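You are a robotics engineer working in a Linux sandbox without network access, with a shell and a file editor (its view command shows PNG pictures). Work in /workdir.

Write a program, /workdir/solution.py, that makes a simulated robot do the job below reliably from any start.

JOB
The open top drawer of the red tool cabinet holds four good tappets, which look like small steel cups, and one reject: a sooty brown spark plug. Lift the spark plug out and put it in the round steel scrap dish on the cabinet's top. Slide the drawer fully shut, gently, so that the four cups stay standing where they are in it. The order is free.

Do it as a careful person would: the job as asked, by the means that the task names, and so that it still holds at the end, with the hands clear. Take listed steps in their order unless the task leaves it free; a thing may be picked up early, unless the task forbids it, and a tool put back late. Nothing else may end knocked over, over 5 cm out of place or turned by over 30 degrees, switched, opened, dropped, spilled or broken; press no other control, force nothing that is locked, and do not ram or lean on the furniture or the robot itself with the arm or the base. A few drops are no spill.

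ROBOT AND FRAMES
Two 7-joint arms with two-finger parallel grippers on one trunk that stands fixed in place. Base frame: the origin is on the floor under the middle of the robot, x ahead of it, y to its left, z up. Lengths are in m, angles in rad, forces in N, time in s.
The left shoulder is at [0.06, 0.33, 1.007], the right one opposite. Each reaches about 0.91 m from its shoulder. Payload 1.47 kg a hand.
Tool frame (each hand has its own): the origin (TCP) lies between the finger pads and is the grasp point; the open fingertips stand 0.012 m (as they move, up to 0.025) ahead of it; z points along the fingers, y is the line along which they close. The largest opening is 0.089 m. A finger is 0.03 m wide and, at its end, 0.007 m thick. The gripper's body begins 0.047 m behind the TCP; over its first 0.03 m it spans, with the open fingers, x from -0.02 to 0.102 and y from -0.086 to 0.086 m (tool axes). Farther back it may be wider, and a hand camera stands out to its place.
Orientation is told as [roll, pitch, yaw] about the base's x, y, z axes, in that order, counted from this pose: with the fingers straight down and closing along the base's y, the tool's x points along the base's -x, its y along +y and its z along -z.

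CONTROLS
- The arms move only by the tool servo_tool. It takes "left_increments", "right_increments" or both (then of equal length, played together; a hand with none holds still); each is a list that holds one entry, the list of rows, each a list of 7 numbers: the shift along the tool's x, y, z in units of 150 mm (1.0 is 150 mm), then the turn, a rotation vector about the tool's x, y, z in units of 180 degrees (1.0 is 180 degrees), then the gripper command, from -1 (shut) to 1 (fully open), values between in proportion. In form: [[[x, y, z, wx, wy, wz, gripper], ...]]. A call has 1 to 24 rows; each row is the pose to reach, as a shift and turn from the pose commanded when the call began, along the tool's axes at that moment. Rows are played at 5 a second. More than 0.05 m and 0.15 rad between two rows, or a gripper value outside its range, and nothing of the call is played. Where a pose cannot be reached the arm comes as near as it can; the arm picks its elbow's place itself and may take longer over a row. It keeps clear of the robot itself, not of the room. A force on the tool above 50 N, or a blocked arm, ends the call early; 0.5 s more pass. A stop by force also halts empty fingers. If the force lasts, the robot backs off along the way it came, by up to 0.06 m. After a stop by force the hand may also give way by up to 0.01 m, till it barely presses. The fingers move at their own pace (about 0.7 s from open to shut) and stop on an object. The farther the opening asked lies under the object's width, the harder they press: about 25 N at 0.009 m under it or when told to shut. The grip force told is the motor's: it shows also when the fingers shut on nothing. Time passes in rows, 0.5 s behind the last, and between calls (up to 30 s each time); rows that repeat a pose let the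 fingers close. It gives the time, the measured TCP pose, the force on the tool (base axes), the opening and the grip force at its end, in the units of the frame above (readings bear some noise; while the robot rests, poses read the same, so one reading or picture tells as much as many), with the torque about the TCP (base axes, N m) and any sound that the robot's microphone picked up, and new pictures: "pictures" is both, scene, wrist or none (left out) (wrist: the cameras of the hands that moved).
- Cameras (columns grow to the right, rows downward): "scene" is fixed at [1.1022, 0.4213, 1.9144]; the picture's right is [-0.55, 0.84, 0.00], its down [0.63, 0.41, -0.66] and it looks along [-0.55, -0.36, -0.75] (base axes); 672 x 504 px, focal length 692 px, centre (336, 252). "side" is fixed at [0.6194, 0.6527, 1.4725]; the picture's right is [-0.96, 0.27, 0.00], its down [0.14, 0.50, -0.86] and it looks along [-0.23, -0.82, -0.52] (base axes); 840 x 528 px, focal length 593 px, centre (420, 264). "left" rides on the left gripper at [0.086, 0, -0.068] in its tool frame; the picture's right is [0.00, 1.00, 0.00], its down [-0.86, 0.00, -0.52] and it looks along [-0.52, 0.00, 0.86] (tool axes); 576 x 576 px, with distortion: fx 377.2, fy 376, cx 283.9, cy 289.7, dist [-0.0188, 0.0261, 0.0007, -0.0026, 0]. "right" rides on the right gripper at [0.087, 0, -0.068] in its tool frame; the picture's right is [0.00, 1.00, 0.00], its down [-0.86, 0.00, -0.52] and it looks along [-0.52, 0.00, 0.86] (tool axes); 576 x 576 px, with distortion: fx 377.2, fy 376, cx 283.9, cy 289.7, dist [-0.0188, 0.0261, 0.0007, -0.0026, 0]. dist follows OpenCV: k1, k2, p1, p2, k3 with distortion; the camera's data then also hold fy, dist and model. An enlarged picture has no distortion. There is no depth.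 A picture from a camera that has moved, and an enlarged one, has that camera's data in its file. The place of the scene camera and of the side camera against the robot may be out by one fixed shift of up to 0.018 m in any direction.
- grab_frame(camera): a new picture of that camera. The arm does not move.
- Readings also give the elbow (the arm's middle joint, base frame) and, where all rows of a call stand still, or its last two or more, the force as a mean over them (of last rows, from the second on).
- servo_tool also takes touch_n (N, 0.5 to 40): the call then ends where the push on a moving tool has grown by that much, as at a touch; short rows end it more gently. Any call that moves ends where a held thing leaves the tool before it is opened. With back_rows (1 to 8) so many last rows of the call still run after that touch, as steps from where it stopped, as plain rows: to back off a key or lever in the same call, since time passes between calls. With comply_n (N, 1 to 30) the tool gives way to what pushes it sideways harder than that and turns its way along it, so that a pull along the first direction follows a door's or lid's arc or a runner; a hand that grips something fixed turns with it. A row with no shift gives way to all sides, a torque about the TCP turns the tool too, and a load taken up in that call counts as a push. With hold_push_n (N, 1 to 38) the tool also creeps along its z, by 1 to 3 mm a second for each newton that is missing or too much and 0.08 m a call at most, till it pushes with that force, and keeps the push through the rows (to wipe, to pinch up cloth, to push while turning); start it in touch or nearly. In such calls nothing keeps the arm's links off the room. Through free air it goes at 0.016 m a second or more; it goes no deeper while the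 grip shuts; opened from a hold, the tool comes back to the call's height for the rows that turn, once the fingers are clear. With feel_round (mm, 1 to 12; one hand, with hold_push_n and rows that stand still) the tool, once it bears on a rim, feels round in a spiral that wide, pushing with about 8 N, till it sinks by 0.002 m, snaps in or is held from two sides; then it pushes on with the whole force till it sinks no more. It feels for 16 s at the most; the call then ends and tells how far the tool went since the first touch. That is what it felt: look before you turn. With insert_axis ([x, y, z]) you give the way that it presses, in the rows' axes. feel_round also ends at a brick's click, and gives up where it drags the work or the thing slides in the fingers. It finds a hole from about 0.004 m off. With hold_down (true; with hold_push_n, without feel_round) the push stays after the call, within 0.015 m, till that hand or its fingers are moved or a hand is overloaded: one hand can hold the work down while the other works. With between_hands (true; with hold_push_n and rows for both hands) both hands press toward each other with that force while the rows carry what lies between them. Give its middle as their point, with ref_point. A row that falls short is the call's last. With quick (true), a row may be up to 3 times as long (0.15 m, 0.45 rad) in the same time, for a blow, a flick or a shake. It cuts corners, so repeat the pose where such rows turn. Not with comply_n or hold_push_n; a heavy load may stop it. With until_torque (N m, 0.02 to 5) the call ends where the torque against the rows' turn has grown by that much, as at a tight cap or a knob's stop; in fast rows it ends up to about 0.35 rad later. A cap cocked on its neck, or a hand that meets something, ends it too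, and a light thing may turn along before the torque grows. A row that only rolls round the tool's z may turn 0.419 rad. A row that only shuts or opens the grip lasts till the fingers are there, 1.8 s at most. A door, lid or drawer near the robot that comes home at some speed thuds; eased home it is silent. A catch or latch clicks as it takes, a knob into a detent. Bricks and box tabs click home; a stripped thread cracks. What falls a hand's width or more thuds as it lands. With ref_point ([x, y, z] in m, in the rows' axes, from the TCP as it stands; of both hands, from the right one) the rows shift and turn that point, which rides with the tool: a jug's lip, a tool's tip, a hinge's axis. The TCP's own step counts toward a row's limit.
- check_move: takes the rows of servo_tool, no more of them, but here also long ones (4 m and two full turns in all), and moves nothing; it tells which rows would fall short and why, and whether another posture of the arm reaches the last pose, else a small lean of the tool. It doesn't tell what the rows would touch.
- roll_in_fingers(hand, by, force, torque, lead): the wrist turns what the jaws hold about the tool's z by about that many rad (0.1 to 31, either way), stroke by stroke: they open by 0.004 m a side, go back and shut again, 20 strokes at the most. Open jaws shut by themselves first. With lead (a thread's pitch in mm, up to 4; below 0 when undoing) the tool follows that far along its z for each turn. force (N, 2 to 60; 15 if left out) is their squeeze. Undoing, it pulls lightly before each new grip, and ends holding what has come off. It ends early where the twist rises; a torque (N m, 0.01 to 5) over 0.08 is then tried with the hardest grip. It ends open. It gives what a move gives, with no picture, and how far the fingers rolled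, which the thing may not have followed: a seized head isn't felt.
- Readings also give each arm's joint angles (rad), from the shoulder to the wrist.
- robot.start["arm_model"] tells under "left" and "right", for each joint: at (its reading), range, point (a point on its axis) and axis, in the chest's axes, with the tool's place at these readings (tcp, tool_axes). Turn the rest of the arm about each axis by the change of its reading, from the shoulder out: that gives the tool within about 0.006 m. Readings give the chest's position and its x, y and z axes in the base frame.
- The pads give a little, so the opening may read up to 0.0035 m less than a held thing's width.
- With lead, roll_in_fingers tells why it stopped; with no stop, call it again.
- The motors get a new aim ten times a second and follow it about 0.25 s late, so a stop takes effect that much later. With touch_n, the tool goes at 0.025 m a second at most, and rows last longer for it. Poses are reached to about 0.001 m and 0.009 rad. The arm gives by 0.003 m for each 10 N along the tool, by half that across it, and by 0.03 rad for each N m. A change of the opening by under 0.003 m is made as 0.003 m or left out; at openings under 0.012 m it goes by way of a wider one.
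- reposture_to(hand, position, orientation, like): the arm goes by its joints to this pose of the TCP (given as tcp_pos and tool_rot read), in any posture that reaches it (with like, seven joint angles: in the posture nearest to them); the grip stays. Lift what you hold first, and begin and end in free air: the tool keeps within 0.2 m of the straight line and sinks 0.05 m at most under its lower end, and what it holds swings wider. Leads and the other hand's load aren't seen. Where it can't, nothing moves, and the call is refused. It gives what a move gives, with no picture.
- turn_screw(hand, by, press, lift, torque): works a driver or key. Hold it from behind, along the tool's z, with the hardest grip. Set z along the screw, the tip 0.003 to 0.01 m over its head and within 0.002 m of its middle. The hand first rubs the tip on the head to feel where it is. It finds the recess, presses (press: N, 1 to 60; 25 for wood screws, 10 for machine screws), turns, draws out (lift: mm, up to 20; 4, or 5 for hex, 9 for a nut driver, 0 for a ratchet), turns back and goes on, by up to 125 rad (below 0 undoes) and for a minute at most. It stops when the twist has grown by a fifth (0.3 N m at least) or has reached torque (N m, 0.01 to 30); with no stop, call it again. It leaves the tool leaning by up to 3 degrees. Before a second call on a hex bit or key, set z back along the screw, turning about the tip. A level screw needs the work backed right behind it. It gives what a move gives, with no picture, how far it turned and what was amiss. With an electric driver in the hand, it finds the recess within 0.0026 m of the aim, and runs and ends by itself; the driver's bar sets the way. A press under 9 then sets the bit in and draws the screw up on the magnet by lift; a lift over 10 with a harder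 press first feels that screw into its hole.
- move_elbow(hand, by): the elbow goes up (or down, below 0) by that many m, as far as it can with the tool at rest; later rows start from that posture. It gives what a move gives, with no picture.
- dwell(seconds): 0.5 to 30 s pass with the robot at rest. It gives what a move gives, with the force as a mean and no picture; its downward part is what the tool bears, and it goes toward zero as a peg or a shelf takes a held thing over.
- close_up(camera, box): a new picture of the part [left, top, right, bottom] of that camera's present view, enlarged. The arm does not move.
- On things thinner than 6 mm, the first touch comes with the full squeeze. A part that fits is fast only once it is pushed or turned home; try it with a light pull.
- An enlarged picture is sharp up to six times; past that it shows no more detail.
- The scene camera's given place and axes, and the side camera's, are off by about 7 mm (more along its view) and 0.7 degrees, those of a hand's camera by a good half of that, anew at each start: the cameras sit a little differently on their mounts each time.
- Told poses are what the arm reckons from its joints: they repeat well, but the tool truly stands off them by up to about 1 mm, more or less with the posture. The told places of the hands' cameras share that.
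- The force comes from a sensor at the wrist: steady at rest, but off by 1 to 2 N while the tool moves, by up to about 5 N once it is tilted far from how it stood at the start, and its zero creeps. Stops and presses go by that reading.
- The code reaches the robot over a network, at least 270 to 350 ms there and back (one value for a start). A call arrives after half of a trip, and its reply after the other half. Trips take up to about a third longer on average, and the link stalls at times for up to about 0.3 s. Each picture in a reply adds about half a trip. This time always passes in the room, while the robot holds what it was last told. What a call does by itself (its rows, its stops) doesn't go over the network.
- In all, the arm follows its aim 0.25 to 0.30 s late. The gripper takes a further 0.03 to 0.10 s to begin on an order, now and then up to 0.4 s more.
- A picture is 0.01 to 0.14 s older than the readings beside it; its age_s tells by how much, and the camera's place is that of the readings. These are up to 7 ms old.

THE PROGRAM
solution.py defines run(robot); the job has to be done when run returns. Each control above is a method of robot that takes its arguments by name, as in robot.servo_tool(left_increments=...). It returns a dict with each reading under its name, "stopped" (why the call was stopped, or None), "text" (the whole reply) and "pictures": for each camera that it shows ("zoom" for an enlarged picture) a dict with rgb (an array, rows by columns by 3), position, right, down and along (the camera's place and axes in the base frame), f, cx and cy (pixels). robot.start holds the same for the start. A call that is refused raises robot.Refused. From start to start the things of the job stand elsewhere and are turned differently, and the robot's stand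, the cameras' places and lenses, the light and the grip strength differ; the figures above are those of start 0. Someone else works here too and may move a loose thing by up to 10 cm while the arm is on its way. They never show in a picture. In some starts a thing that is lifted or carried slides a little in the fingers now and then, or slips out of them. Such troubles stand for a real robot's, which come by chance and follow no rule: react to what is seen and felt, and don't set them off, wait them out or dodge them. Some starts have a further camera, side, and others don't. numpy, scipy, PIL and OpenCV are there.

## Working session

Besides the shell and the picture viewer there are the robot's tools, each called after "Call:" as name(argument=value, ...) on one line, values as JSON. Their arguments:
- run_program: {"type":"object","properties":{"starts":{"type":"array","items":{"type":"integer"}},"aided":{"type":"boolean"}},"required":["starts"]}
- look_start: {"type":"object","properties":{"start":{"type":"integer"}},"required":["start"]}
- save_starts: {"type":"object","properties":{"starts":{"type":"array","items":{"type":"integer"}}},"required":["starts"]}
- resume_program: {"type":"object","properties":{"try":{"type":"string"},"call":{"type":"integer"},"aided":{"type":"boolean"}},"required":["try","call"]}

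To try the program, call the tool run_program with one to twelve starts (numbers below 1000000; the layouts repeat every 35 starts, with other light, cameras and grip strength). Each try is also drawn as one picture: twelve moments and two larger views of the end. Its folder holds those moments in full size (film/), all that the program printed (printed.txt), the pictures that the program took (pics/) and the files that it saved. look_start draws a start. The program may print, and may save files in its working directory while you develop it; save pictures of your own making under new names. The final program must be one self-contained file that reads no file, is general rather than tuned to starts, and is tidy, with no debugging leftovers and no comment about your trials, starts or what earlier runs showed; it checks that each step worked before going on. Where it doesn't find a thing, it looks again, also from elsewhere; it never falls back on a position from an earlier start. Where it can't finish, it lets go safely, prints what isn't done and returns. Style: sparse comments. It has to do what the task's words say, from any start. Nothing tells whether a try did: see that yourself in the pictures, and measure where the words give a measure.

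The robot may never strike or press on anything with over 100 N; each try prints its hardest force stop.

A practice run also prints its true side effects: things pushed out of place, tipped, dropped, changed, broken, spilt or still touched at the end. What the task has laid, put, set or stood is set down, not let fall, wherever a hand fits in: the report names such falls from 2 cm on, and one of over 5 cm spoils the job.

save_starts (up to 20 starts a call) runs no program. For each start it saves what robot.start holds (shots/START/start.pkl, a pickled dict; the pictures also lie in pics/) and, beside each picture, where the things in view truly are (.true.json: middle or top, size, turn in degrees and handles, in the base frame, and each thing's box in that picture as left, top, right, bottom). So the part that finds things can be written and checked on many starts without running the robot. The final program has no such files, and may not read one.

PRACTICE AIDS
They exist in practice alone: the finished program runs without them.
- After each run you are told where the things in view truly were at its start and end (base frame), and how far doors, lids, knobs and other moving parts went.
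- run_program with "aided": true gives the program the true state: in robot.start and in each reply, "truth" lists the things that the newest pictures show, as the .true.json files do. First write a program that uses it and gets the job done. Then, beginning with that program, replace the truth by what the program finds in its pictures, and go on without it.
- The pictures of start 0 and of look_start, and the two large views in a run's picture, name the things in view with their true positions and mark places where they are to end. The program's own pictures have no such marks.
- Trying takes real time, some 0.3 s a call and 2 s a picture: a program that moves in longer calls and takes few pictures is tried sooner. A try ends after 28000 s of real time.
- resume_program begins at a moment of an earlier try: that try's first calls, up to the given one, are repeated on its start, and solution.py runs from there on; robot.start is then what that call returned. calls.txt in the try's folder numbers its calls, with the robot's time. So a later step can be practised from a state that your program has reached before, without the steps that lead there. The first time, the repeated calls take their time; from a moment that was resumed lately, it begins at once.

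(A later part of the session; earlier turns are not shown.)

```bash
cd /workdir; cat > summ.py <<'E'
import pickle,json,glob,numpy as np
for i in range(35):
    s=pickle.load(open(f'shots/{i}/start.pkl','rb'))
    th={}
    seen={}
    for f in glob.glob(f'shots/{i}/pics/*.true.json'):
        for t in json.load(open(f))['things']:
            th[t['name']]=t; seen.setdefault(t['name'],[]).append(f.split('_')[-1].split('.')[0])
    print(i,list(s['pictures']),s['left_tcp_pos'],s['left_tool_rot'],s['right_tcp_pos'],s['right_tool_rot'],s['chest position'])
    for n,t in th.items():
        print('    ',{k:v for k,v in t.items() if k not in('box','moves')},seen[n])
E
python3 summ.py
```

```text
0 ['scene', 'right', 'left', 'side'] [0.3282, 0.2137, 1.2419] [0.002, -0.002, -0.002] [0.3121, -0.0722, 1.2814] [-0.002, 0.0, 0.0] [0.0001, 0.0001, 1.007]
     {'name': 'sooty spark plug', 'centre': [0.587, 0.05, 0.848], 'size': [0.024, 0.021, 0.081], 'yaw': -135.0, 'tilt': 90, 'foot_top_z': [0.832, 0.863]} ['side', 'scene', 'right', 'left']
     {'name': 'steel parts dish', 'centre': [0.675, -0.107, 0.981], 'size': [0.15, 0.146, 0.042], 'yaw': -152.0, 'tilt': 0, 'foot_top_z': [0.96, 1.002]} ['side', 'scene', 'right', 'left']
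     {'name': 'top tool cabinet drawer', 'centre': [0.633, 0.145, 0.863], 'handles': [[0.52, 0.257, 0.912]], 'axis': [-0.71, 0.71, 0.0], 'now': 0.22, 'shut_open': [0.0, 0.375]} ['side', 'scene', 'right', 'left']
1 ['scene', 'right', 'left', 'side'] [0.3554, 0.1645, 1.2595] [0.0, 0.0, 0.002] [0.3656, -0.1404, 1.2275] [0.0, 0.0, 0.0] [-0.0, -0.0001, 1.007]
     {'name': 'sooty spark plug', 'centre': [0.551, 0.085, 0.848], 'size': [0.024, 0.021, 0.081], 'yaw': -135.0, 'tilt': 90, 'foot_top_z': [0.832, 0.863]} ['side', 'scene', 'right', 'left']
     {'name': 'steel parts dish', 'centre': [0.708, -0.228, 0.981], 'size': [0.15, 0.146, 0.042], 'yaw': 72.0, 'tilt': 0, 'foot_top_z': [0.96, 1.002]} ['side', 'scene', 'right', 'left']
     {'name': 'top tool cabinet drawer', 'centre': [0.598, 0.18, 0.863], 'handles': [[0.485, 0.293, 0.912]], 'axis': [-0.71, 0.71, 0.0], 'now': 0.22, 'shut_open': [0.0, 0.375]} ['side', 'scene', 'right', 'left']
     {'name': 'rusty washer', 'centre': [0.687, -0.222, 0.975], 'size': [0.02, 0.02, 0.002], 'yaw': 112.0, 'tilt': 0, 'foot_top_z': [0.974, 0.976]} ['side', 'scene', 'right', 'left']
     {'name': 'bucket tappet', 'centre': [0.452, 0.043, 0.85], 'size': [0.037, 0.037, 0.026], 'yaw': -135.0, 'tilt': 0, 'foot_top_z': [0.837, 0.863]} ['side', 'scene', 'right', 'left']
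     {'name': 'rusty nut', 'centre': [0.715, -0.207, 0.978], 'size': [0.019, 0.016, 0.008], 'yaw': 72.0, 'tilt': 0, 'foot_top_z': [0.974, 0.982]} ['side', 'side', 'scene', 'scene', 'right', 'right', 'left', 'left']
2 ['scene', 'right', 'left', 'side'] [0.3159, -0.0516, 1.1929] [0.0, 0.0, 0.0] [0.3433, -0.4566, 1.2664] [0.0, 0.0, 0.0] [-0.0, -0.0001, 1.007]
     {'name': 'sooty spark plug', 'centre': [0.45, -0.379, 0.848], 'size': [0.024, 0.021, 0.081], 'yaw': -180.0, 'tilt': 90, 'foot_top_z': [0.832, 0.863]} ['side', 'scene', 'right', 'left']
     {'name': 'steel parts dish', 'centre': [0.324, -0.716, 0.981], 'size': [0.15, 0.146, 0.042], 'yaw': 62.0, 'tilt': 0, 'foot_top_z': [0.96, 1.002]} ['side', 'scene', 'right', 'left']
     {'name': 'top tool cabinet drawer', 'centre': [0.55, -0.346, 0.863], 'handles': [[0.55, -0.186, 0.912]], 'axis': [0.0, 1.0, 0.0], 'now': 0.22, 'shut_open': [0.0, 0.375]} ['side', 'scene', 'right', 'left']
     {'name': 'rusty nut', 'centre': [0.315, -0.736, 0.978], 'size': [0.019, 0.016, 0.008], 'yaw': 142.0, 'tilt': 0, 'foot_top_z': [0.974, 0.982]} ['side', 'side', 'scene', 'scene', 'right', 'right', 'left', 'left']
     {'name': 'rusty washer', 'centre': [0.344, -0.724, 0.975], 'size': [0.02, 0.02, 0.002], 'yaw': -178.0, 'tilt': 0, 'foot_top_z': [0.974, 0.976]} ['side', 'side', 'scene', 'scene', 'right', 'right', 'left', 'left']
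     {'name': 'bucket tappet', 'centre': [0.35, -0.339, 0.85], 'size': [0.037, 0.037, 0.026], 'yaw': 180.0, 'tilt': 0, 'foot_top_z': [0.837, 0.863]} ['side', 'scene', 'right', 'left']
3 ['scene', 'right', 'left', 'side'] [0.3311, 0.2087, 1.2463] [0.0, 0.0, 0.0] [0.3011, -0.1099, 1.2956] [0.0, 0.0, 0.0] [-0.0001, -0.0002, 1.0071]
     {'name': 'sooty spark plug', 'centre': [0.622, 0.085, 0.848], 'size': [0.024, 0.021, 0.081], 'yaw': -135.0, 'tilt': 90, 'foot_top_z': [0.832, 0.863]} ['side', 'scene', 'right', 'left']
     {'name': 'steel parts dish', 'centre': [0.725, -0.16, 0.981], 'size': [0.15, 0.146, 0.042], 'yaw': 152.0, 'tilt': 0, 'foot_top_z': [0.96, 1.002]} ['side', 'scene', 'right', 'left']
     {'name': 'top tool cabinet drawer', 'centre': [0.669, 0.18, 0.863], 'handles': [[0.556, 0.293, 0.912]], 'axis': [-0.71, 0.71, 0.0], 'now': 0.22, 'shut_open': [0.0, 0.375]} ['side', 'scene', 'right', 'left']
4 ['scene', 'right', 'left', 'side'] [0.3363, 0.1997, 1.2387] [0.0, 0.002, 0.0] [0.3723, -0.1216, 1.2367] [0.0, 0.0, 0.0] [0.0001, 0.0, 1.007]
     {'name': 'sooty spark plug', 'centre': [0.551, 0.085, 0.848], 'size': [0.024, 0.021, 0.081], 'yaw': -135.0, 'tilt': 90, 'foot_top_z': [0.832, 0.863]} ['side', 'scene', 'right', 'left']
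     {'name': 'steel parts dish', 'centre': [0.711, -0.121, 0.981], 'size': [0.15, 0.146, 0.042], 'yaw': 51.0, 'tilt': 0, 'foot_top_z': [0.96, 1.002]} ['side', 'scene', 'right', 'left']
     {'name': 'top tool cabinet drawer', 'centre': [0.598, 0.18, 0.863], 'handles': [[0.485, 0.293, 0.912]], 'axis': [-0.71, 0.71, 0.0], 'now': 0.22, 'shut_open': [0.0, 0.375]} ['side', 'scene', 'right', 'left']
     {'name': 'rusty washer', 'centre': [0.73, -0.134, 0.975], 'size': [0.02, 0.02, 0.002], 'yaw': 171.0, 'tilt': 0, 'foot_top_z': [0.974, 0.976]} ['side', 'side', 'scene', 'scene', 'right', 'right', 'left', 'left']
     {'name': 'rusty nut', 'centre': [0.725, -0.104, 0.978], 'size': [0.019, 0.016, 0.008], 'yaw': 51.0, 'tilt': 0, 'foot_top_z': [0.974, 0.982]} ['side', 'side', 'scene', 'scene', 'right', 'right', 'left', 'left']
     {'name': 'bucket tappet', 'centre': [0.452, 0.043, 0.85], 'size': [0.037, 0.037, 0.026], 'yaw': -135.0, 'tilt': 0, 'foot_top_z': [0.837, 0.863]} ['side', 'scene', 'right', 'left']
5 ['scene', 'right', 'left', 'side'] [0.33, 0.2122, 1.2468] [0.0, 0.0, 0.003] [0.307, -0.0925, 1.2581] [0.0, 0.0, 0.0] [0.0, -0.0001, 1.007]
     {'name': 'sooty spark plug', 'centre': [0.587, 0.05, 0.848], 'size': [0.024, 0.021, 0.081], 'yaw': -135.0, 'tilt': 90, 'foot_top_z': [0.832, 0.863]} ['side', 'scene', 'right', 'left']
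     {'name': 'steel parts dish', 'centre': [0.682, -0.141, 0.981], 'size': [0.15, 0.146, 0.042], 'yaw': 124.0, 'tilt': 0, 'foot_top_z': [0.96, 1.002]} ['side', 'scene', 'right', 'left']
     {'name': 'top tool cabinet drawer', 'centre': [0.633, 0.145, 0.863], 'handles': [[0.52, 0.257, 0.912]], 'axis': [-0.71, 0.71, 0.0], 'now': 0.22, 'shut_open': [0.0, 0.375]} ['side', 'scene', 'right', 'left']
6 ['scene', 'right', 'left', 'side'] [0.2791, 0.3692, 1.2786] [0.0, -0.001, 0.0] [0.3185, 0.0311, 1.2341] [0.002, 0.0, 0.0] [-0.0001, 0.0001, 1.0071]
     {'name': 'sooty spark plug', 'centre': [0.38, 0.5, 0.848], 'size': [0.024, 0.021, 0.081], 'yaw': -90.0, 'tilt': 90, 'foot_top_z': [0.832, 0.863]} ['side', 'scene', 'right', 'left']
     {'name': 'steel parts dish', 'centre': [0.545, 0.406, 0.981], 'size': [0.15, 0.146, 0.042], 'yaw': -51.0, 'tilt': 0, 'foot_top_z': [0.96, 1.002]} ['side', 'scene', 'right', 'left']
     {'name': 'top tool cabinet drawer', 'centre': [0.346, 0.6, 0.863], 'handles': [[0.186, 0.6, 0.912]], 'axis': [-1.0, 0.0, 0.0], 'now': 0.22, 'shut_open': [0.0, 0.375]} ['side', 'scene', 'right', 'left']
     {'name': 'rusty washer', 'centre': [0.562, 0.42, 0.975], 'size': [0.02, 0.02, 0.002], 'yaw': -11.0, 'tilt': 0, 'foot_top_z': [0.974, 0.976]} ['side', 'side', 'scene', 'scene', 'right', 'right', 'left', 'left']
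     {'name': 'rusty nut', 'centre': [0.559, 0.389, 0.978], 'size': [0.019, 0.016, 0.008], 'yaw': -51.0, 'tilt': 0, 'foot_top_z': [0.974, 0.982]} ['side', 'side', 'scene', 'scene', 'right', 'right', 'left', 'left']
     {'name': 'bucket tappet', 'centre': [0.339, 0.4, 0.85], 'size': [0.037, 0.037, 0.026], 'yaw': -90.0, 'tilt': 0, 'foot_top_z': [0.837, 0.863]} ['side', 'scene', 'right', 'left']
7 ['scene', 'right', 'left', 'side'] [0.2786, 0.1578, 1.2822] [0.002, 0.0, 0.002] [0.361, -0.1521, 1.2589] [0.0, 0.0, 0.0] [-0.0001, 0.0002, 1.0069]
     {'name': 'sooty spark plug', 'centre': [0.622, 0.014, 0.848], 'size': [0.024, 0.021, 0.081], 'yaw': -135.0, 'tilt': 90, 'foot_top_z': [0.832, 0.863]} ['side', 'scene', 'right', 'left']
     {'name': 'steel parts dish', 'centre': [0.657, -0.213, 0.981], 'size': [0.15, 0.146, 0.042], 'yaw': -33.0, 'tilt': 0, 'foot_top_z': [0.96, 1.002]} ['side', 'scene', 'right', 'left']
     {'name': 'top tool cabinet drawer', 'centre': [0.669, 0.109, 0.863], 'handles': [[0.556, 0.222, 0.912]], 'axis': [-0.71, 0.71, 0.0], 'now': 0.22, 'shut_open': [0.0, 0.375]} ['side', 'scene', 'right', 'left']
     {'name': 'rusty nut', 'centre': [0.675, -0.225, 0.978], 'size': [0.019, 0.016, 0.008], 'yaw': -33.0, 'tilt': 0, 'foot_top_z': [0.974, 0.982]} ['side', 'side', 'scene', 'scene', 'right', 'right', 'left', 'left']
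     {'name': 'rusty washer', 'centre': [0.668, -0.194, 0.975], 'size': [0.02, 0.02, 0.002], 'yaw': 7.0, 'tilt': 0, 'foot_top_z': [0.974, 0.976]} ['side', 'side', 'scene', 'scene', 'right', 'right', 'left', 'left']
8 ['scene', 'right', 'left', 'side'] [0.2769, 0.1615, 1.311] [-0.002, -0.003, 0.002] [0.373, -0.1196, 1.1929] [0.0, 0.0, 0.0] [-0.0001, 0.0, 1.0069]
     {'name': 'sooty spark plug', 'centre': [0.587, 0.05, 0.848], 'size': [0.024, 0.021, 0.081], 'yaw': -135.0, 'tilt': 90, 'foot_top_z': [0.832, 0.863]} ['side', 'scene', 'right', 'left']
     {'name': 'steel parts dish', 'centre': [0.822, -0.301, 0.981], 'size': [0.15, 0.146, 0.042], 'yaw': -155.0, 'tilt': 0, 'foot_top_z': [0.96, 1.002]} ['side', 'scene', 'right', 'left']
     {'name': 'top tool cabinet drawer', 'centre': [0.633, 0.145, 0.863], 'handles': [[0.52, 0.257, 0.912]], 'axis': [-0.71, 0.71, 0.0], 'now': 0.22, 'shut_open': [0.0, 0.375]} ['side', 'scene', 'right', 'left']
     {'name': 'bucket tappet', 'centre': [0.487, 0.008, 0.85], 'size': [0.037, 0.037, 0.026], 'yaw': -135.0, 'tilt': 0, 'foot_top_z': [0.837, 0.863]} ['side', 'scene', 'right', 'left']
9 ['scene', 'right', 'left', 'side'] [0.2709, 0.1709, 1.2941] [0.0, 0.0, 0.0] [0.3789, -0.0978, 1.1932] [0.0, 0.0, 0.002] [-0.0002, -0.0002, 1.0071]
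     {'name': 'sooty spark plug', 'centre': [0.657, 0.121, 0.848], 'size': [0.024, 0.021, 0.081], 'yaw': -135.0, 'tilt': 90, 'foot_top_z': [0.832, 0.863]} ['side', 'scene', 'right', 'left']
     {'name': 'steel parts dish', 'centre': [0.86, -0.174, 0.981], 'size': [0.15, 0.146, 0.042], 'yaw': 139.0, 'tilt': 0, 'foot_top_z': [0.96, 1.002]} ['side', 'scene', 'right', 'left']
     {'name': 'top tool cabinet drawer', 'centre': [0.704, 0.215, 0.863], 'handles': [[0.591, 0.328, 0.912]], 'axis': [-0.71, 0.71, 0.0], 'now': 0.22, 'shut_open': [0.0, 0.375]} ['side', 'scene', 'right', 'left']
     {'name': 'bucket tappet', 'centre': [0.558, 0.079, 0.85], 'size': [0.037, 0.037, 0.026], 'yaw': -135.0, 'tilt': 0, 'foot_top_z': [0.837, 0.863]} ['side', 'scene', 'right', 'left']
10 ['scene', 'right', 'left', 'side'] [0.3151, -0.0572, 1.2334] [0.0, 0.0, 0.0] [0.26, -0.3833, 1.2597] [-0.002, 0.0, -0.001] [-0.0, 0.0, 1.0069]
     {'name': 'sooty spark plug', 'centre': [0.45, -0.38, 0.848], 'size': [0.024, 0.021, 0.081], 'yaw': 180.0, 'tilt': 90, 'foot_top_z': [0.832, 0.863]} ['side', 'scene', 'right', 'left']
     {'name': 'steel parts dish', 'centre': [0.386, -0.71, 0.981], 'size': [0.15, 0.146, 0.042], 'yaw': -41.0, 'tilt': 0, 'foot_top_z': [0.96, 1.002]} ['side', 'scene', 'right', 'left']
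     {'name': 'top tool cabinet drawer', 'centre': [0.55, -0.346, 0.863], 'handles': [[0.55, -0.186, 0.912]], 'axis': [0.0, 1.0, 0.0], 'now': 0.22, 'shut_open': [0.0, 0.375]} ['side', 'scene', 'right', 'left']
     {'name': 'bucket tappet', 'centre': [0.35, -0.339, 0.85], 'size': [0.037, 0.037, 0.026], 'yaw': 180.0, 'tilt': 0, 'foot_top_z': [0.837, 0.863]} ['side', 'scene', 'right', 'left']
     {'name': 'rusty nut', 'centre': [0.368, -0.697, 0.978], 'size': [0.019, 0.016, 0.008], 'yaw': 39.0, 'tilt': 0, 'foot_top_z': [0.974, 0.982]} ['side', 'scene', 'right', 'left']
     {'name': 'rusty washer', 'centre': [0.4, -0.693, 0.975], 'size': [0.02, 0.02, 0.002], 'yaw': -1.0, 'tilt': 0, 'foot_top_z': [0.974, 0.976]} ['side', 'scene', 'right', 'left']
11 ['scene', 'right', 'left', 'side'] [0.2955, 0.1235, 1.2799] [0.0, 0.0, 0.0] [0.3747, -0.1117, 1.1928] [0.0, 0.002, 0.002] [-0.0, 0.0001, 1.0071]
     {'name': 'sooty spark plug', 'centre': [0.587, 0.05, 0.848], 'size': [0.024, 0.021, 0.081], 'yaw': -135.0, 'tilt': 90, 'foot_top_z': [0.832, 0.863]} ['side', 'scene', 'right', 'left']
     {'name': 'steel parts dish', 'centre': [0.618, -0.201, 0.981], 'size': [0.15, 0.146, 0.042], 'yaw': -95.0, 'tilt': 0, 'foot_top_z': [0.96, 1.002]} ['side', 'scene', 'right', 'left']
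     {'name': 'top tool cabinet drawer', 'centre': [0.633, 0.145, 0.863], 'handles': [[0.52, 0.257, 0.912]], 'axis': [-0.71, 0.71, 0.0], 'now': 0.22, 'shut_open': [0.0, 0.375]} ['side', 'scene', 'right', 'left']
     {'name': 'rusty washer', 'centre': [0.64, -0.202, 0.975], 'size': [0.02, 0.02, 0.002], 'yaw': -55.0, 'tilt': 0, 'foot_top_z': [0.974, 0.976]} ['side', 'side', 'scene', 'scene', 'right', 'right', 'left', 'left']
     {'name': 'rusty nut', 'centre': [0.616, -0.223, 0.978], 'size': [0.019, 0.016, 0.008], 'yaw': -95.0, 'tilt': 0, 'foot_top_z': [0.974, 0.982]} ['side', 'side', 'scene', 'scene', 'right', 'right', 'left', 'left']
     {'name': 'bucket tappet', 'centre': [0.487, 0.008, 0.85], 'size': [0.037, 0.037, 0.026], 'yaw': -135.0, 'tilt': 0, 'foot_top_z': [0.837, 0.863]} ['side', 'scene', 'right', 'left']
12 ['scene', 'right', 'left', 'side'] [0.2735, 0.1675, 1.3016] [0.0, 0.0, 0.0] [0.3061, -0.0936, 1.2677] [0.0, 0.002, 0.0] [0.0, -0.0001, 1.007]
     {'name': 'sooty spark plug', 'centre': [0.587, 0.05, 0.848], 'size': [0.024, 0.021, 0.081], 'yaw': -135.0, 'tilt': 90, 'foot_top_z': [0.832, 0.863]} ['side', 'scene', 'right', 'left']
     {'name': 'steel parts dish', 'centre': [0.762, -0.064, 0.981], 'size': [0.15, 0.146, 0.042], 'yaw': 136.0, 'tilt': 0, 'foot_top_z': [0.96, 1.002]} ['side', 'scene', 'right', 'left']
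     {'name': 'top tool cabinet drawer', 'centre': [0.633, 0.145, 0.863], 'handles': [[0.52, 0.257, 0.912]], 'axis': [-0.71, 0.71, 0.0], 'now': 0.22, 'shut_open': [0.0, 0.375]} ['side', 'scene', 'right', 'left']
13 ['scene', 'right', 'left', 'side'] [0.2631, 0.1826, 1.2801] [0.0, 0.0, 0.0] [0.3804, -0.0915, 1.229] [0.0, -0.002, -0.002] [0.0001, 0.0001, 1.0069]
     {'name': 'sooty spark plug', 'centre': [0.551, 0.085, 0.848], 'size': [0.024, 0.021, 0.081], 'yaw': -135.0, 'tilt': 90, 'foot_top_z': [0.832, 0.863]} ['side', 'scene', 'right', 'left']
     {'name': 'steel parts dish', 'centre': [0.693, -0.25, 0.981], 'size': [0.15, 0.146, 0.042], 'yaw': -76.0, 'tilt': 0, 'foot_top_z': [0.96, 1.002]} ['side', 'scene', 'right', 'left']
     {'name': 'top tool cabinet drawer', 'centre': [0.598, 0.18, 0.863], 'handles': [[0.485, 0.293, 0.912]], 'axis': [-0.71, 0.71, 0.0], 'now': 0.22, 'shut_open': [0.0, 0.375]} ['side', 'scene', 'right', 'left']
     {'name': 'bucket tappet', 'centre': [0.452, 0.043, 0.85], 'size': [0.037, 0.037, 0.026], 'yaw': -135.0, 'tilt': 0, 'foot_top_z': [0.837, 0.863]} ['side', 'scene', 'right', 'left']
     {'name': 'rusty nut', 'centre': [0.698, -0.271, 0.978], 'size': [0.019, 0.016, 0.008], 'yaw': -76.0, 'tilt': 0, 'foot_top_z': [0.974, 0.982]} ['side', 'side', 'scene', 'scene', 'right', 'right', 'left', 'left']
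< truncated lines 81-118 >
....0, 1.007]
     {'name': 'sooty spark plug', 'centre': [0.587, 0.05, 0.848], 'size': [0.024, 0.021, 0.081], 'yaw': -135.0, 'tilt': 90, 'foot_top_z': [0.832, 0.863]} ['side', 'scene', 'right', 'left']
     {'name': 'steel parts dish', 'centre': [0.615, -0.174, 0.981], 'size': [0.15, 0.146, 0.042], 'yaw': -11.0, 'tilt': 0, 'foot_top_z': [0.96, 1.002]} ['side', 'scene', 'right', 'left']
     {'name': 'top tool cabinet drawer', 'centre': [0.633, 0.145, 0.863], 'handles': [[0.52, 0.257, 0.912]], 'axis': [-0.71, 0.71, 0.0], 'now': 0.22, 'shut_open': [0.0, 0.375]} ['side', 'scene', 'right', 'left']
     {'name': 'rusty nut', 'centre': [0.637, -0.178, 0.978], 'size': [0.019, 0.016, 0.008], 'yaw': -11.0, 'tilt': 0, 'foot_top_z': [0.974, 0.982]} ['side', 'side', 'scene', 'scene', 'right', 'right', 'left', 'left']
     {'name': 'rusty washer', 'centre': [0.613, -0.196, 0.975], 'size': [0.02, 0.02, 0.002], 'yaw': 109.0, 'tilt': 0, 'foot_top_z': [0.974, 0.976]} ['side', 'side', 'scene', 'scene', 'right', 'right', 'left', 'left']
     {'name': 'bucket tappet', 'centre': [0.487, 0.008, 0.85], 'size': [0.037, 0.037, 0.026], 'yaw': -135.0, 'tilt': 0, 'foot_top_z': [0.837, 0.863]} ['side', 'scene', 'right', 'left']
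21 ['scene', 'right', 'left', 'side'] [0.3391, 0.1956, 1.2446] [0.002, -0.002, 0.0] [0.3024, -0.105, 1.2534] [-0.002, -0.002, 0.003] [-0.0, 0.0, 1.0069]
     {'name': 'sooty spark plug', 'centre': [0.587, 0.05, 0.848], 'size': [0.024, 0.021, 0.081], 'yaw': -135.0, 'tilt': 90, 'foot_top_z': [0.832, 0.863]} ['side', 'scene', 'right', 'left']
     {'name': 'steel parts dish', 'centre': [0.797, -0.288, 0.981], 'size': [0.15, 0.146, 0.042], 'yaw': -178.0, 'tilt': 0, 'foot_top_z': [0.96, 1.002]} ['side', 'scene', 'right', 'left']
     {'name': 'top tool cabinet drawer', 'centre': [0.633, 0.145, 0.863], 'handles': [[0.52, 0.257, 0.912]], 'axis': [-0.71, 0.71, 0.0], 'now': 0.22, 'shut_open': [0.0, 0.375]} ['side', 'scene', 'right', 'left']
22 ['scene', 'right', 'left', 'side'] [0.2694, 0.1732, 1.3143] [-0.002, -0.002, 0.0] [0.3088, -0.086, 1.2519] [0.0, 0.0, 0.0] [-0.0002, 0.0002, 1.0069]
     {'name': 'sooty spark plug', 'centre': [0.551, 0.085, 0.848], 'size': [0.024, 0.021, 0.081], 'yaw': -135.0, 'tilt': 90, 'foot_top_z': [0.832, 0.863]} ['side', 'scene', 'right', 'left']
     {'name': 'steel parts dish', 'centre': [0.774, -0.125, 0.981], 'size': [0.15, 0.146, 0.042], 'yaw': -22.0, 'tilt': 0, 'foot_top_z': [0.96, 1.002]} ['side', 'scene', 'right', 'left']
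     {'name': 'top tool cabinet drawer', 'centre': [0.598, 0.18, 0.863], 'handles': [[0.485, 0.293, 0.912]], 'axis': [-0.71, 0.71, 0.0], 'now': 0.22, 'shut_open': [0.0, 0.375]} ['side', 'scene', 'right', 'left']
     {'name': 'bucket tappet', 'centre': [0.452, 0.043, 0.85], 'size': [0.037, 0.037, 0.026], 'yaw': -135.0, 'tilt': 0, 'foot_top_z': [0.837, 0.863]} ['side', 'scene', 'right', 'left']
23 ['scene', 'right', 'left', 'side'] [0.2621, 0.1835, 1.3094] [0.0, 0.0, -0.002] [0.3821, -0.0843, 1.2221] [0.0, 0.0, 0.0] [0.0002, -0.0002, 1.0068]
     {'name': 'sooty spark plug', 'centre': [0.622, 0.085, 0.848], 'size': [0.024, 0.021, 0.081], 'yaw': -135.0, 'tilt': 90, 'foot_top_z': [0.832, 0.863]} ['side', 'scene', 'right', 'left']
     {'name': 'steel parts dish', 'centre': [0.775, 0.017, 0.981], 'size': [0.15, 0.146, 0.042], 'yaw': 58.0, 'tilt': 0, 'foot_top_z': [0.96, 1.002]} ['side', 'scene', 'right', 'left']
     {'name': 'top tool cabinet drawer', 'centre': [0.669, 0.18, 0.863], 'handles': [[0.556, 0.293, 0.912]], 'axis': [-0.71, 0.71, 0.0], 'now': 0.22, 'shut_open': [0.0, 0.375]} ['side', 'scene', 'right', 'left']
     {'name': 'bucket tappet', 'centre': [0.523, 0.043, 0.85], 'size': [0.037, 0.037, 0.026], 'yaw': -135.0, 'tilt': 0, 'foot_top_z': [0.837, 0.863]} ['side', 'scene', 'right', 'left']
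24 ['scene', 'right', 'left', 'side'] [0.3236, 0.2203, 1.2667] [0.002, 0.002, 0.0] [0.3093, -0.0831, 1.27] [0.0, -0.002, 0.007] [0.0, -0.0001, 1.007]
     {'name': 'sooty spark plug', 'centre': [0.587, 0.05, 0.848], 'size': [0.024, 0.021, 0.081], 'yaw': -135.0, 'tilt': 90, 'foot_top_z': [0.832, 0.863]} ['side', 'scene', 'right', 'left']
     {'name': 'steel parts dish', 'centre': [0.651, -0.085, 0.981], 'size': [0.15, 0.146, 0.042], 'yaw': -117.0, 'tilt': 0, 'foot_top_z': [0.96, 1.002]} ['side', 'scene', 'right', 'left']
     {'name': 'top tool cabinet drawer', 'centre': [0.633, 0.145, 0.863], 'handles': [[0.52, 0.257, 0.912]], 'axis': [-0.71, 0.71, 0.0], 'now': 0.22, 'shut_open': [0.0, 0.375]} ['side', 'scene', 'right', 'left']
     {'name': 'rusty washer', 'centre': [0.63, -0.077, 0.975], 'size': [0.02, 0.02, 0.002], 'yaw': 3.0, 'tilt': 0, 'foot_top_z': [0.974, 0.976]} ['side', 'scene', 'right', 'left']
     {'name': 'rusty nut', 'centre': [0.641, -0.104, 0.978], 'size': [0.019, 0.016, 0.008], 'yaw': -117.0, 'tilt': 0, 'foot_top_z': [0.974, 0.982]} ['side', 'scene', 'right', 'left']
25 ['scene', 'right', 'left', 'side'] [0.3167, 0.2302, 1.2512] [0.004, 0.002, 0.0] [0.3086, -0.0875, 1.2877] [0.0, 0.002, 0.0] [-0.0, 0.0, 1.0071]
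     {'name': 'sooty spark plug', 'centre': [0.551, 0.085, 0.848], 'size': [0.024, 0.021, 0.081], 'yaw': -135.0, 'tilt': 90, 'foot_top_z': [0.832, 0.863]} ['side', 'scene', 'right', 'left']
     {'name': 'steel parts dish', 'centre': [0.7, -0.055, 0.981], 'size': [0.15, 0.146, 0.042], 'yaw': -63.0, 'tilt': 0, 'foot_top_z': [0.96, 1.002]} ['side', 'scene', 'right', 'left']
     {'name': 'top tool cabinet drawer', 'centre': [0.598, 0.18, 0.863], 'handles': [[0.485, 0.293, 0.912]], 'axis': [-0.71, 0.71, 0.0], 'now': 0.22, 'shut_open': [0.0, 0.375]} ['side', 'scene', 'right', 'left']
26 ['scene', 'right', 'left', 'side'] [0.2839, 0.1476, 1.2765] [-0.002, -0.004, 0.0] [0.3035, -0.1032, 1.2924] [0.0, 0.0, 0.0] [0.0, -0.0, 1.007]
     {'name': 'sooty spark plug', 'centre': [0.551, 0.085, 0.848], 'size': [0.024, 0.021, 0.081], 'yaw': -135.0, 'tilt': 90, 'foot_top_z': [0.832, 0.863]} ['side', 'scene', 'right', 'left']
     {'name': 'steel parts dish', 'centre': [0.721, -0.106, 0.981], 'size': [0.15, 0.146, 0.042], 'yaw': -111.0, 'tilt': 0, 'foot_top_z': [0.96, 1.002]} ['side', 'scene', 'right', 'left']
     {'name': 'top tool cabinet drawer', 'centre': [0.598, 0.18, 0.863], 'handles': [[0.485, 0.293, 0.912]], 'axis': [-0.71, 0.71, 0.0], 'now': 0.22, 'shut_open': [0.0, 0.375]} ['side', 'scene', 'right', 'left']
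27 ['scene', 'right', 'left', 'side'] [0.2722, 0.1693, 1.3089] [0.0, 0.0, 0.002] [0.3094, -0.0825, 1.2673] [-0.002, -0.002, 0.002] [0.0002, 0.0, 1.007]
     {'name': 'sooty spark plug', 'centre': [0.587, 0.05, 0.848], 'size': [0.024, 0.021, 0.081], 'yaw': -135.0, 'tilt': 90, 'foot_top_z': [0.832, 0.863]} ['side', 'scene', 'right', 'left']
     {'name': 'steel parts dish', 'centre': [0.667, -0.105, 0.981], 'size': [0.15, 0.146, 0.042], 'yaw': 26.0, 'tilt': 0, 'foot_top_z': [0.96, 1.002]} ['side', 'scene', 'right', 'left']
     {'name': 'top tool cabinet drawer', 'centre': [0.633, 0.145, 0.863], 'handles': [[0.52, 0.257, 0.912]], 'axis': [-0.71, 0.71, 0.0], 'now': 0.22, 'shut_open': [0.0, 0.375]} ['side', 'scene', 'right', 'left']
     {'name': 'rusty nut', 'centre': [0.648, -0.116, 0.978], 'size': [0.019, 0.016, 0.008], 'yaw': 106.0, 'tilt': 0, 'foot_top_z': [0.974, 0.982]} ['side', 'scene', 'right', 'left']
28 ['scene', 'right', 'left', 'side'] [0.3359, 0.2005, 1.256] [0.0, 0.0, -0.002] [0.299, -0.115, 1.3078] [0.002, -0.002, -0.002] [0.0, -0.0001, 1.0072]
     {'name': 'sooty spark plug', 'centre': [0.587, 0.05, 0.848], 'size': [0.024, 0.021, 0.081], 'yaw': -135.0, 'tilt': 90, 'foot_top_z': [0.832, 0.863]} ['side', 'scene', 'right', 'left']
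     {'name': 'steel parts dish', 'centre': [0.681, -0.221, 0.981], 'size': [0.15, 0.146, 0.042], 'yaw': 102.0, 'tilt': 0, 'foot_top_z': [0.96, 1.002]} ['side', 'scene', 'right', 'left']
     {'name': 'top tool cabinet drawer', 'centre': [0.633, 0.145, 0.863], 'handles': [[0.52, 0.257, 0.912]], 'axis': [-0.71, 0.71, 0.0], 'now': 0.22, 'shut_open': [0.0, 0.375]} ['side', 'scene', 'right', 'left']
29 ['scene', 'right', 'left', 'side'] [0.324, 0.2204, 1.2892] [0.0, 0.0, 0.0] [0.3642, -0.1432, 1.2287] [0.0, 0.0, 0.002] [0.0001, -0.0001, 1.007]
     {'name': 'sooty spark plug', 'centre': [0.587, 0.05, 0.848], 'size': [0.024, 0.021, 0.081], 'yaw': -135.0, 'tilt': 90, 'foot_top_z': [0.832, 0.863]} ['side', 'scene', 'right', 'left']
     {'name': 'steel parts dish', 'centre': [0.636, -0.175, 0.981], 'size': [0.15, 0.146, 0.042], 'yaw': -21.0, 'tilt': 0, 'foot_top_z': [0.96, 1.002]} ['side', 'scene', 'right', 'left']
     {'name': 'top tool cabinet drawer', 'centre': [0.633, 0.145, 0.863], 'handles': [[0.52, 0.257, 0.912]], 'axis': [-0.71, 0.71, 0.0], 'now': 0.22, 'shut_open': [0.0, 0.375]} ['side', 'scene', 'right', 'left']
     {'name': 'rusty nut', 'centre': [0.656, -0.182, 0.978], 'size': [0.019, 0.016, 0.008], 'yaw': -21.0, 'tilt': 0, 'foot_top_z': [0.974, 0.982]} ['side', 'side', 'scene', 'scene', 'right', 'right', 'left', 'left']
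     {'name': 'rusty washer', 'centre': [0.643, -0.154, 0.975], 'size': [0.02, 0.02, 0.002], 'yaw': 19.0, 'tilt': 0, 'foot_top_z': [0.974, 0.976]} ['side', 'side', 'scene', 'scene', 'right', 'right', 'left', 'left']
     {'name': 'bucket tappet', 'centre': [0.487, 0.008, 0.85], 'size': [0.037, 0.037, 0.026], 'yaw': -135.0, 'tilt': 0, 'foot_top_z': [0.837, 0.863]} ['side', 'scene', 'right', 'left']
30 ['scene', 'right', 'left', 'side'] [0.3121, 0.2367, 1.2309] [0.002, 0.0, 0.0] [0.3862, -0.0675, 1.1932] [0.0, 0.0, -0.002] [0.0001, -0.0, 1.007]
     {'name': 'sooty spark plug', 'centre': [0.587, 0.121, 0.848], 'size': [0.024, 0.021, 0.081], 'yaw': -135.0, 'tilt': 90, 'foot_top_z': [0.832, 0.863]} ['side', 'scene', 'right', 'left']
     {'name': 'steel parts dish', 'centre': [0.711, -0.033, 0.981], 'size': [0.15, 0.146, 0.042], 'yaw': -43.0, 'tilt': 0, 'foot_top_z': [0.96, 1.002]} ['side', 'scene', 'right', 'left']
     {'name': 'top tool cabinet drawer', 'centre': [0.633, 0.215, 0.863], 'handles': [[0.52, 0.328, 0.912]], 'axis': [-0.71, 0.71, 0.0], 'now': 0.22, 'shut_open': [0.0, 0.375]} ['side', 'scene', 'right', 'left']
     {'name': 'rusty nut', 'centre': [0.727, -0.048, 0.978], 'size': [0.019, 0.016, 0.008], 'yaw': -43.0, 'tilt': 0, 'foot_top_z': [0.974, 0.982]} ['side', 'side', 'scene', 'scene', 'right', 'right', 'left', 'left']
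     {'name': 'rusty washer', 'centre': [0.725, -0.017, 0.975], 'size': [0.02, 0.02, 0.002], 'yaw': -3.0, 'tilt': 0, 'foot_top_z': [0.974, 0.976]} ['side', 'side', 'scene', 'scene', 'right', 'right', 'left', 'left']
     {'name': 'bucket tappet', 'centre': [0.487, 0.079, 0.85], 'size': [0.037, 0.037, 0.026], 'yaw': -135.0, 'tilt': 0, 'foot_top_z': [0.837, 0.863]} ['side', 'scene', 'right', 'left']
31 ['scene', 'right', 'left', 'side'] [0.2907, 0.1355, 1.2727] [0.007, -0.003, 0.007] [0.3096, -0.0858, 1.293] [-0.003, -0.002, -0.004] [0.0001, -0.0001, 1.0069]
     {'name': 'sooty spark plug', 'centre': [0.587, 0.05, 0.848], 'size': [0.024, 0.021, 0.081], 'yaw': -135.0, 'tilt': 90, 'foot_top_z': [0.832, 0.863]} ['side', 'scene', 'right', 'left']
     {'name': 'steel parts dish', 'centre': [0.669, -0.226, 0.981], 'size': [0.15, 0.146, 0.042], 'yaw': -136.0, 'tilt': 0, 'foot_top_z': [0.96, 1.002]} ['side', 'scene', 'right', 'left']
     {'name': 'top tool cabinet drawer', 'centre': [0.633, 0.145, 0.863], 'handles': [[0.52, 0.257, 0.912]], 'axis': [-0.71, 0.71, 0.0], 'now': 0.22, 'shut_open': [0.0, 0.375]} ['side', 'scene', 'right', 'left']
32 ['scene', 'right', 'left', 'side'] [0.3451, 0.1849, 1.2492] [-0.002, -0.002, 0.0] [0.3732, -0.1178, 1.2393] [0.0, 0.0, 0.002] [0.0001, 0.0001, 1.0071]
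     {'name': 'sooty spark plug', 'centre': [0.657, 0.021, 0.848], 'size': [0.024, 0.021, 0.081], 'yaw': -45.0, 'tilt': 90, 'foot_top_z': [0.832, 0.863]} ['side', 'scene', 'right', 'left']
     {'name': 'steel parts dish', 'centre': [0.814, 0.09, 0.981], 'size': [0.15, 0.146, 0.042], 'yaw': -112.0, 'tilt': 0, 'foot_top_z': [0.96, 1.002]} ['side', 'scene', 'right', 'left']
     {'name': 'top tool cabinet drawer', 'centre': [0.562, 0.068, 0.863], 'handles': [[0.45, -0.045, 0.912]], 'axis': [-0.71, -0.71, 0.0], 'now': 0.22, 'shut_open': [0.0, 0.375]} ['side', 'scene', 'right', 'left']
     {'name': 'bucket tappet', 'centre': [0.501, 0.12, 0.85], 'size': [0.037, 0.037, 0.026], 'yaw': -45.0, 'tilt': 0, 'foot_top_z': [0.837, 0.863]} ['side', 'side', 'scene', 'scene', 'right', 'right', 'left', 'left']
     {'name': 'safety goggles', 'centre': [0.663, 0.395, 0.997], 'size': [0.164, 0.159, 0.076], 'yaw': -35.0, 'tilt': 1, 'foot_top_z': [0.959, 1.036]} ['side', 'scene', 'right', 'left']
33 ['scene', 'right', 'left', 'side'] [0.3505, 0.1737, 1.2372] [0.0, 0.0, 0.0] [0.3681, -0.1337, 1.2411] [0.0, 0.0, 0.0] [0.0, 0.0001, 1.007]
     {'name': 'sooty spark plug', 'centre': [0.587, 0.05, 0.848], 'size': [0.024, 0.021, 0.081], 'yaw': -135.0, 'tilt': 90, 'foot_top_z': [0.832, 0.863]} ['side', 'scene', 'right', 'left']
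     {'name': 'steel parts dish', 'centre': [0.675, -0.057, 0.981], 'size': [0.15, 0.146, 0.042], 'yaw': 130.0, 'tilt': 0, 'foot_top_z': [0.96, 1.002]} ['side', 'scene', 'right', 'left']
     {'name': 'top tool cabinet drawer', 'centre': [0.633, 0.145, 0.863], 'handles': [[0.52, 0.257, 0.912]], 'axis': [-0.71, 0.71, 0.0], 'now': 0.22, 'shut_open': [0.0, 0.375]} ['side', 'scene', 'right', 'left']
     {'name': 'rusty washer', 'centre': [0.691, -0.042, 0.975], 'size': [0.02, 0.02, 0.002], 'yaw': -110.0, 'tilt': 0, 'foot_top_z': [0.974, 0.976]} ['side', 'side', 'scene', 'scene', 'right', 'right', 'left', 'left']
     {'name': 'rusty nut', 'centre': [0.69, -0.073, 0.978], 'size': [0.019, 0.016, 0.008], 'yaw': -150.0, 'tilt': 0, 'foot_top_z': [0.974, 0.982]} ['side', 'side', 'scene', 'scene', 'right', 'right', 'left', 'left']
     {'name': 'bucket tappet', 'centre': [0.487, 0.008, 0.85], 'size': [0.037, 0.037, 0.026], 'yaw': -135.0, 'tilt': 0, 'foot_top_z': [0.837, 0.863]} ['side', 'scene', 'right', 'left']
34 ['scene', 'right', 'left', 'side'] [0.3605, 0.1535, 1.2418] [-0.002, -0.001, 0.002] [0.2959, -0.1234, 1.2683] [0.003, -0.002, 0.0] [-0.0, -0.0001, 1.0069]
     {'name': 'sooty spark plug', 'centre': [0.587, 0.05, 0.848], 'size': [0.024, 0.021, 0.081], 'yaw': -135.0, 'tilt': 90, 'foot_top_z': [0.832, 0.863]} ['side', 'scene', 'right', 'left']
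     {'name': 'steel parts dish', 'centre': [0.845, -0.245, 0.981], 'size': [0.15, 0.146, 0.042], 'yaw': -87.0, 'tilt': 0, 'foot_top_z': [0.96, 1.002]} ['side', 'scene', 'right', 'left']
     {'name': 'top tool cabinet drawer', 'centre': [0.633, 0.145, 0.863], 'handles': [[0.52, 0.257, 0.912]], 'axis': [-0.71, 0.71, 0.0], 'now': 0.22, 'shut_open': [0.0, 0.375]} ['side', 'scene', 'right', 'left']
     {'name': 'bucket tappet', 'centre': [0.487, 0.008, 0.85], 'size': [0.037, 0.037, 0.026], 'yaw': -135.0, 'tilt': 0, 'foot_top_z': [0.837, 0.863]} ['side', 'scene', 'right', 'left']
```

```bash
cd /workdir; mkdir -p my; cat > mont.py <<'E'
import cv2,numpy as np,sys
def mont(ims,cols,labels=None):
    h=max(i.shape[0] for i in ims); w=max(i.shape[1] for i in ims)
    rows=(len(ims)+cols-1)//cols
    M=np.zeros((rows*h,cols*w,3),np.uint8)
    for k,i in enumerate(ims):
        i=i.copy()
        if labels: cv2.putText(i,str(labels[k]),(4,18),0,0.6,(0,255,255),2)
        M[k//cols*h:k//cols*h+i.shape[0],k%cols*w:k%cols*w+i.shape[1]]=i
    return M
if __name__=='__main__':
    for cam in ['scene','left','right']:
        for b in range(3):
            ids=list(range(b*12,min(35,b*12+12)))
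            ims=[cv2.resize(cv2.imread(f'shots/{i}/pics/000_{cam}.png'),None,fx=.72,fy=.72,interpolation=cv2.INTER_AREA) for i in ids]
            cv2.imwrite(f'my/m_{cam}{b}.png',mont(ims,4,ids))
E
python3 mont.py; python3 -c "
import scipy,cv2,numpy,PIL; print(scipy.__version__,cv2.__version__,numpy.__version__)"
```

```text
1.16.1 4.12.0 2.3.5
```

```bash
cd /workdir; cat > truth.py <<'E'
import pickle,json,glob,numpy as np
def truth(i):
    th={}
    for f in glob.glob(f'/workdir/shots/{i}/pics/*.true.json'):
        for t in json.load(open(f))['things']:
            th.setdefault(t['name'],[])
            if not any(u['centre']==t['centre'] for u in th[t['name']]): th[t['name']].append(t)
    return th
def frame(th):
    d=th['top tool cabinet drawer'][0]
    a=np.array(d['axis']);a/=np.linalg.norm(a)
    b=np.array([-a[1],a[0],0])
    return np.array(d['handles'][0]),a,b
if __name__=='__main__':
  for i in range(35):
    s=pickle.load(open(f'shots/{i}/start.pkl','rb'))
    th=truth(i); h,a,b=frame(th)
    loc=lambda t:np.round([(np.array(t['centre'])-h)@a,(np.array(t['centre'])-h)@b],3).tolist()
    print(i,len(s['pictures']),'h',h[:2],'ax',round(np.degrees(np.arctan2(a[1],a[0]))),th['top tool cabinet drawer'][0]['now'],'plug',th['sooty spark plug'][0]['centre'][:2],loc(th['sooty spark plug'][0]),th['sooty spark plug'][0]['yaw'],'dish',th['steel parts dish'][0]['centre'][:2],loc(th['steel parts dish'][0]),[loc(t) for t in th.get('bucket tappet',[])],[ (n,loc(th[n][0])) for n in th if n not in('sooty spark plug','steel parts dish','top tool cabinet drawer','bucket tappet','rusty nut','rusty washer')])
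E
python3 truth.py
```

```text
0 4 h [0.52  0.257] ax 135 0.22 plug [0.587, 0.05] [-0.194, 0.099] -135.0 dish [0.675, -0.107] [-0.367, 0.148] [] []
1 4 h [0.485 0.293] ax 135 0.22 plug [0.551, 0.085] [-0.194, 0.1] -135.0 dish [0.708, -0.228] [-0.526, 0.211] [[-0.153, 0.2]] []
2 4 h [ 0.55  -0.186] ax 90 0.22 plug [0.45, -0.379] [-0.193, 0.1] -180.0 dish [0.324, -0.716] [-0.53, 0.226] [[-0.153, 0.2]] []
3 4 h [0.556 0.293] ax 135 0.22 plug [0.622, 0.085] [-0.194, 0.1] -135.0 dish [0.725, -0.16] [-0.44, 0.201] [] []
4 4 h [0.485 0.293] ax 135 0.22 plug [0.551, 0.085] [-0.194, 0.1] -135.0 dish [0.711, -0.121] [-0.453, 0.133] [[-0.153, 0.2]] []
5 4 h [0.52  0.257] ax 135 0.22 plug [0.587, 0.05] [-0.194, 0.099] -135.0 dish [0.682, -0.141] [-0.396, 0.167] [] []
6 4 h [0.186 0.6  ] ax 180 0.22 plug [0.38, 0.5] [-0.194, 0.1] -90.0 dish [0.545, 0.406] [-0.359, 0.194] [[-0.153, 0.2]] []
7 4 h [0.556 0.222] ax 135 0.22 plug [0.622, 0.014] [-0.194, 0.1] -135.0 dish [0.657, -0.213] [-0.379, 0.236] [] []
8 4 h [0.52  0.257] ax 135 0.22 plug [0.587, 0.05] [-0.194, 0.099] -135.0 dish [0.822, -0.301] [-0.608, 0.181] [[-0.153, 0.199]] []
9 4 h [0.591 0.328] ax 135 0.22 plug [0.657, 0.121] [-0.193, 0.1] -135.0 dish [0.86, -0.174] [-0.545, 0.165] [[-0.153, 0.199]] []
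10 4 h [ 0.55  -0.186] ax 90 0.22 plug [0.45, -0.38] [-0.194, 0.1] 180.0 dish [0.386, -0.71] [-0.524, 0.164] [[-0.153, 0.2]] []
11 4 h [0.52  0.257] ax 135 0.22 plug [0.587, 0.05] [-0.194, 0.099] -135.0 dish [0.618, -0.201] [-0.393, 0.255] [[-0.153, 0.199]] []
12 4 h [0.52  0.257] ax 135 0.22 plug [0.587, 0.05] [-0.194, 0.099] -135.0 dish [0.762, -0.064] [-0.398, 0.056] [] []
13 4 h [0.485 0.293] ax 135 0.22 plug [0.551, 0.085] [-0.194, 0.1] -135.0 dish [0.693, -0.25] [-0.531, 0.237] [[-0.153, 0.2]] []
14 4 h [0.52  0.257] ax 135 0.22 plug [0.587, 0.05] [-0.194, 0.099] -135.0 dish [0.769, -0.229] [-0.52, 0.168] [] []
15 4 h [0.52  0.257] ax 135 0.22 plug [0.587, 0.05] [-0.194, 0.099] -135.0 dish [0.685, -0.285] [-0.5, 0.267] [[-0.153, 0.199]] []
16 4 h [ 0.55  -0.186] ax 90 0.22 plug [0.45, -0.379] [-0.193, 0.1] -180.0 dish [0.514, -0.657] [-0.471, 0.036] [[-0.153, 0.2]] []
17 4 h [0.556 0.293] ax 135 0.22 plug [0.622, 0.085] [-0.194, 0.1] -135.0 dish [0.647, -0.138] [-0.369, 0.24] [] []
18 4 h [0.52  0.257] ax 135 0.22 plug [0.587, 0.05] [-0.194, 0.099] -135.0 dish [0.703, -0.294] [-0.519, 0.26] [[-0.153, 0.199]] []
19 4 h [0.52  0.257] ax 135 0.22 plug [0.587, 0.05] [-0.194, 0.099] -135.0 dish [0.725, -0.035] [-0.351, 0.062] [[-0.153, 0.199]] []
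20 4 h [0.52  0.257] ax 135 0.22 plug [0.587, 0.05] [-0.194, 0.099] -135.0 dish [0.615, -0.174] [-0.372, 0.238] [[-0.153, 0.199]] []
21 4 h [0.52  0.257] ax 135 0.22 plug [0.587, 0.05] [-0.194, 0.099] -135.0 dish [0.797, -0.288] [-0.581, 0.19] [] []
22 4 h [0.485 0.293] ax 135 0.22 plug [0.551, 0.085] [-0.194, 0.1] -135.0 dish [0.774, -0.125] [-0.5, 0.091] [[-0.153, 0.2]] []
23 4 h [0.556 0.293] ax 135 0.22 plug [0.622, 0.085] [-0.194, 0.1] -135.0 dish [0.775, 0.017] [-0.35, 0.04] [[-0.153, 0.2]] []
24 4 h [0.52  0.257] ax 135 0.22 plug [0.587, 0.05] [-0.194, 0.099] -135.0 dish [0.651, -0.085] [-0.334, 0.149] [] []
25 4 h [0.485 0.293] ax 135 0.22 plug [0.551, 0.085] [-0.194, 0.1] -135.0 dish [0.7, -0.055] [-0.398, 0.094] [] []
26 4 h [0.485 0.293] ax 135 0.22 plug [0.551, 0.085] [-0.194, 0.1] -135.0 dish [0.721, -0.106] [-0.449, 0.115] [] []
27 4 h [0.52  0.257] ax 135 0.22 plug [0.587, 0.05] [-0.194, 0.099] -135.0 dish [0.667, -0.105] [-0.36, 0.152] [] []
28 4 h [0.52  0.257] ax 135 0.22 plug [0.587, 0.05] [-0.194, 0.099] -135.0 dish [0.681, -0.221] [-0.452, 0.224] [] []
29 4 h [0.52  0.257] ax 135 0.22 plug [0.587, 0.05] [-0.194, 0.099] -135.0 dish [0.636, -0.175] [-0.387, 0.223] [[-0.153, 0.199]] []
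30 4 h [0.52  0.328] ax 135 0.22 plug [0.587, 0.121] [-0.194, 0.099] -135.0 dish [0.711, -0.033] [-0.39, 0.12] [[-0.153, 0.199]] []
31 4 h [0.52  0.257] ax 135 0.22 plug [0.587, 0.05] [-0.194, 0.099] -135.0 dish [0.669, -0.226] [-0.447, 0.236] [] []
32 4 h [ 0.45  -0.045] ax -135 0.22 plug [0.657, 0.021] [-0.193, 0.1] -45.0 dish [0.814, 0.09] [-0.353, 0.162] [[-0.153, -0.16], [-0.153, -0.081]] [('safety goggles', [-0.462, -0.161])]
33 4 h [0.52  0.257] ax 135 0.22 plug [0.587, 0.05] [-0.194, 0.099] -135.0 dish [0.675, -0.057] [-0.332, 0.112] [[-0.153, 0.199]] []
34 4 h [0.52  0.257] ax 135 0.22 plug [0.587, 0.05] [-0.194, 0.099] -135.0 dish [0.845, -0.245] [-0.585, 0.125] [[-0.153, 0.199]] []
```

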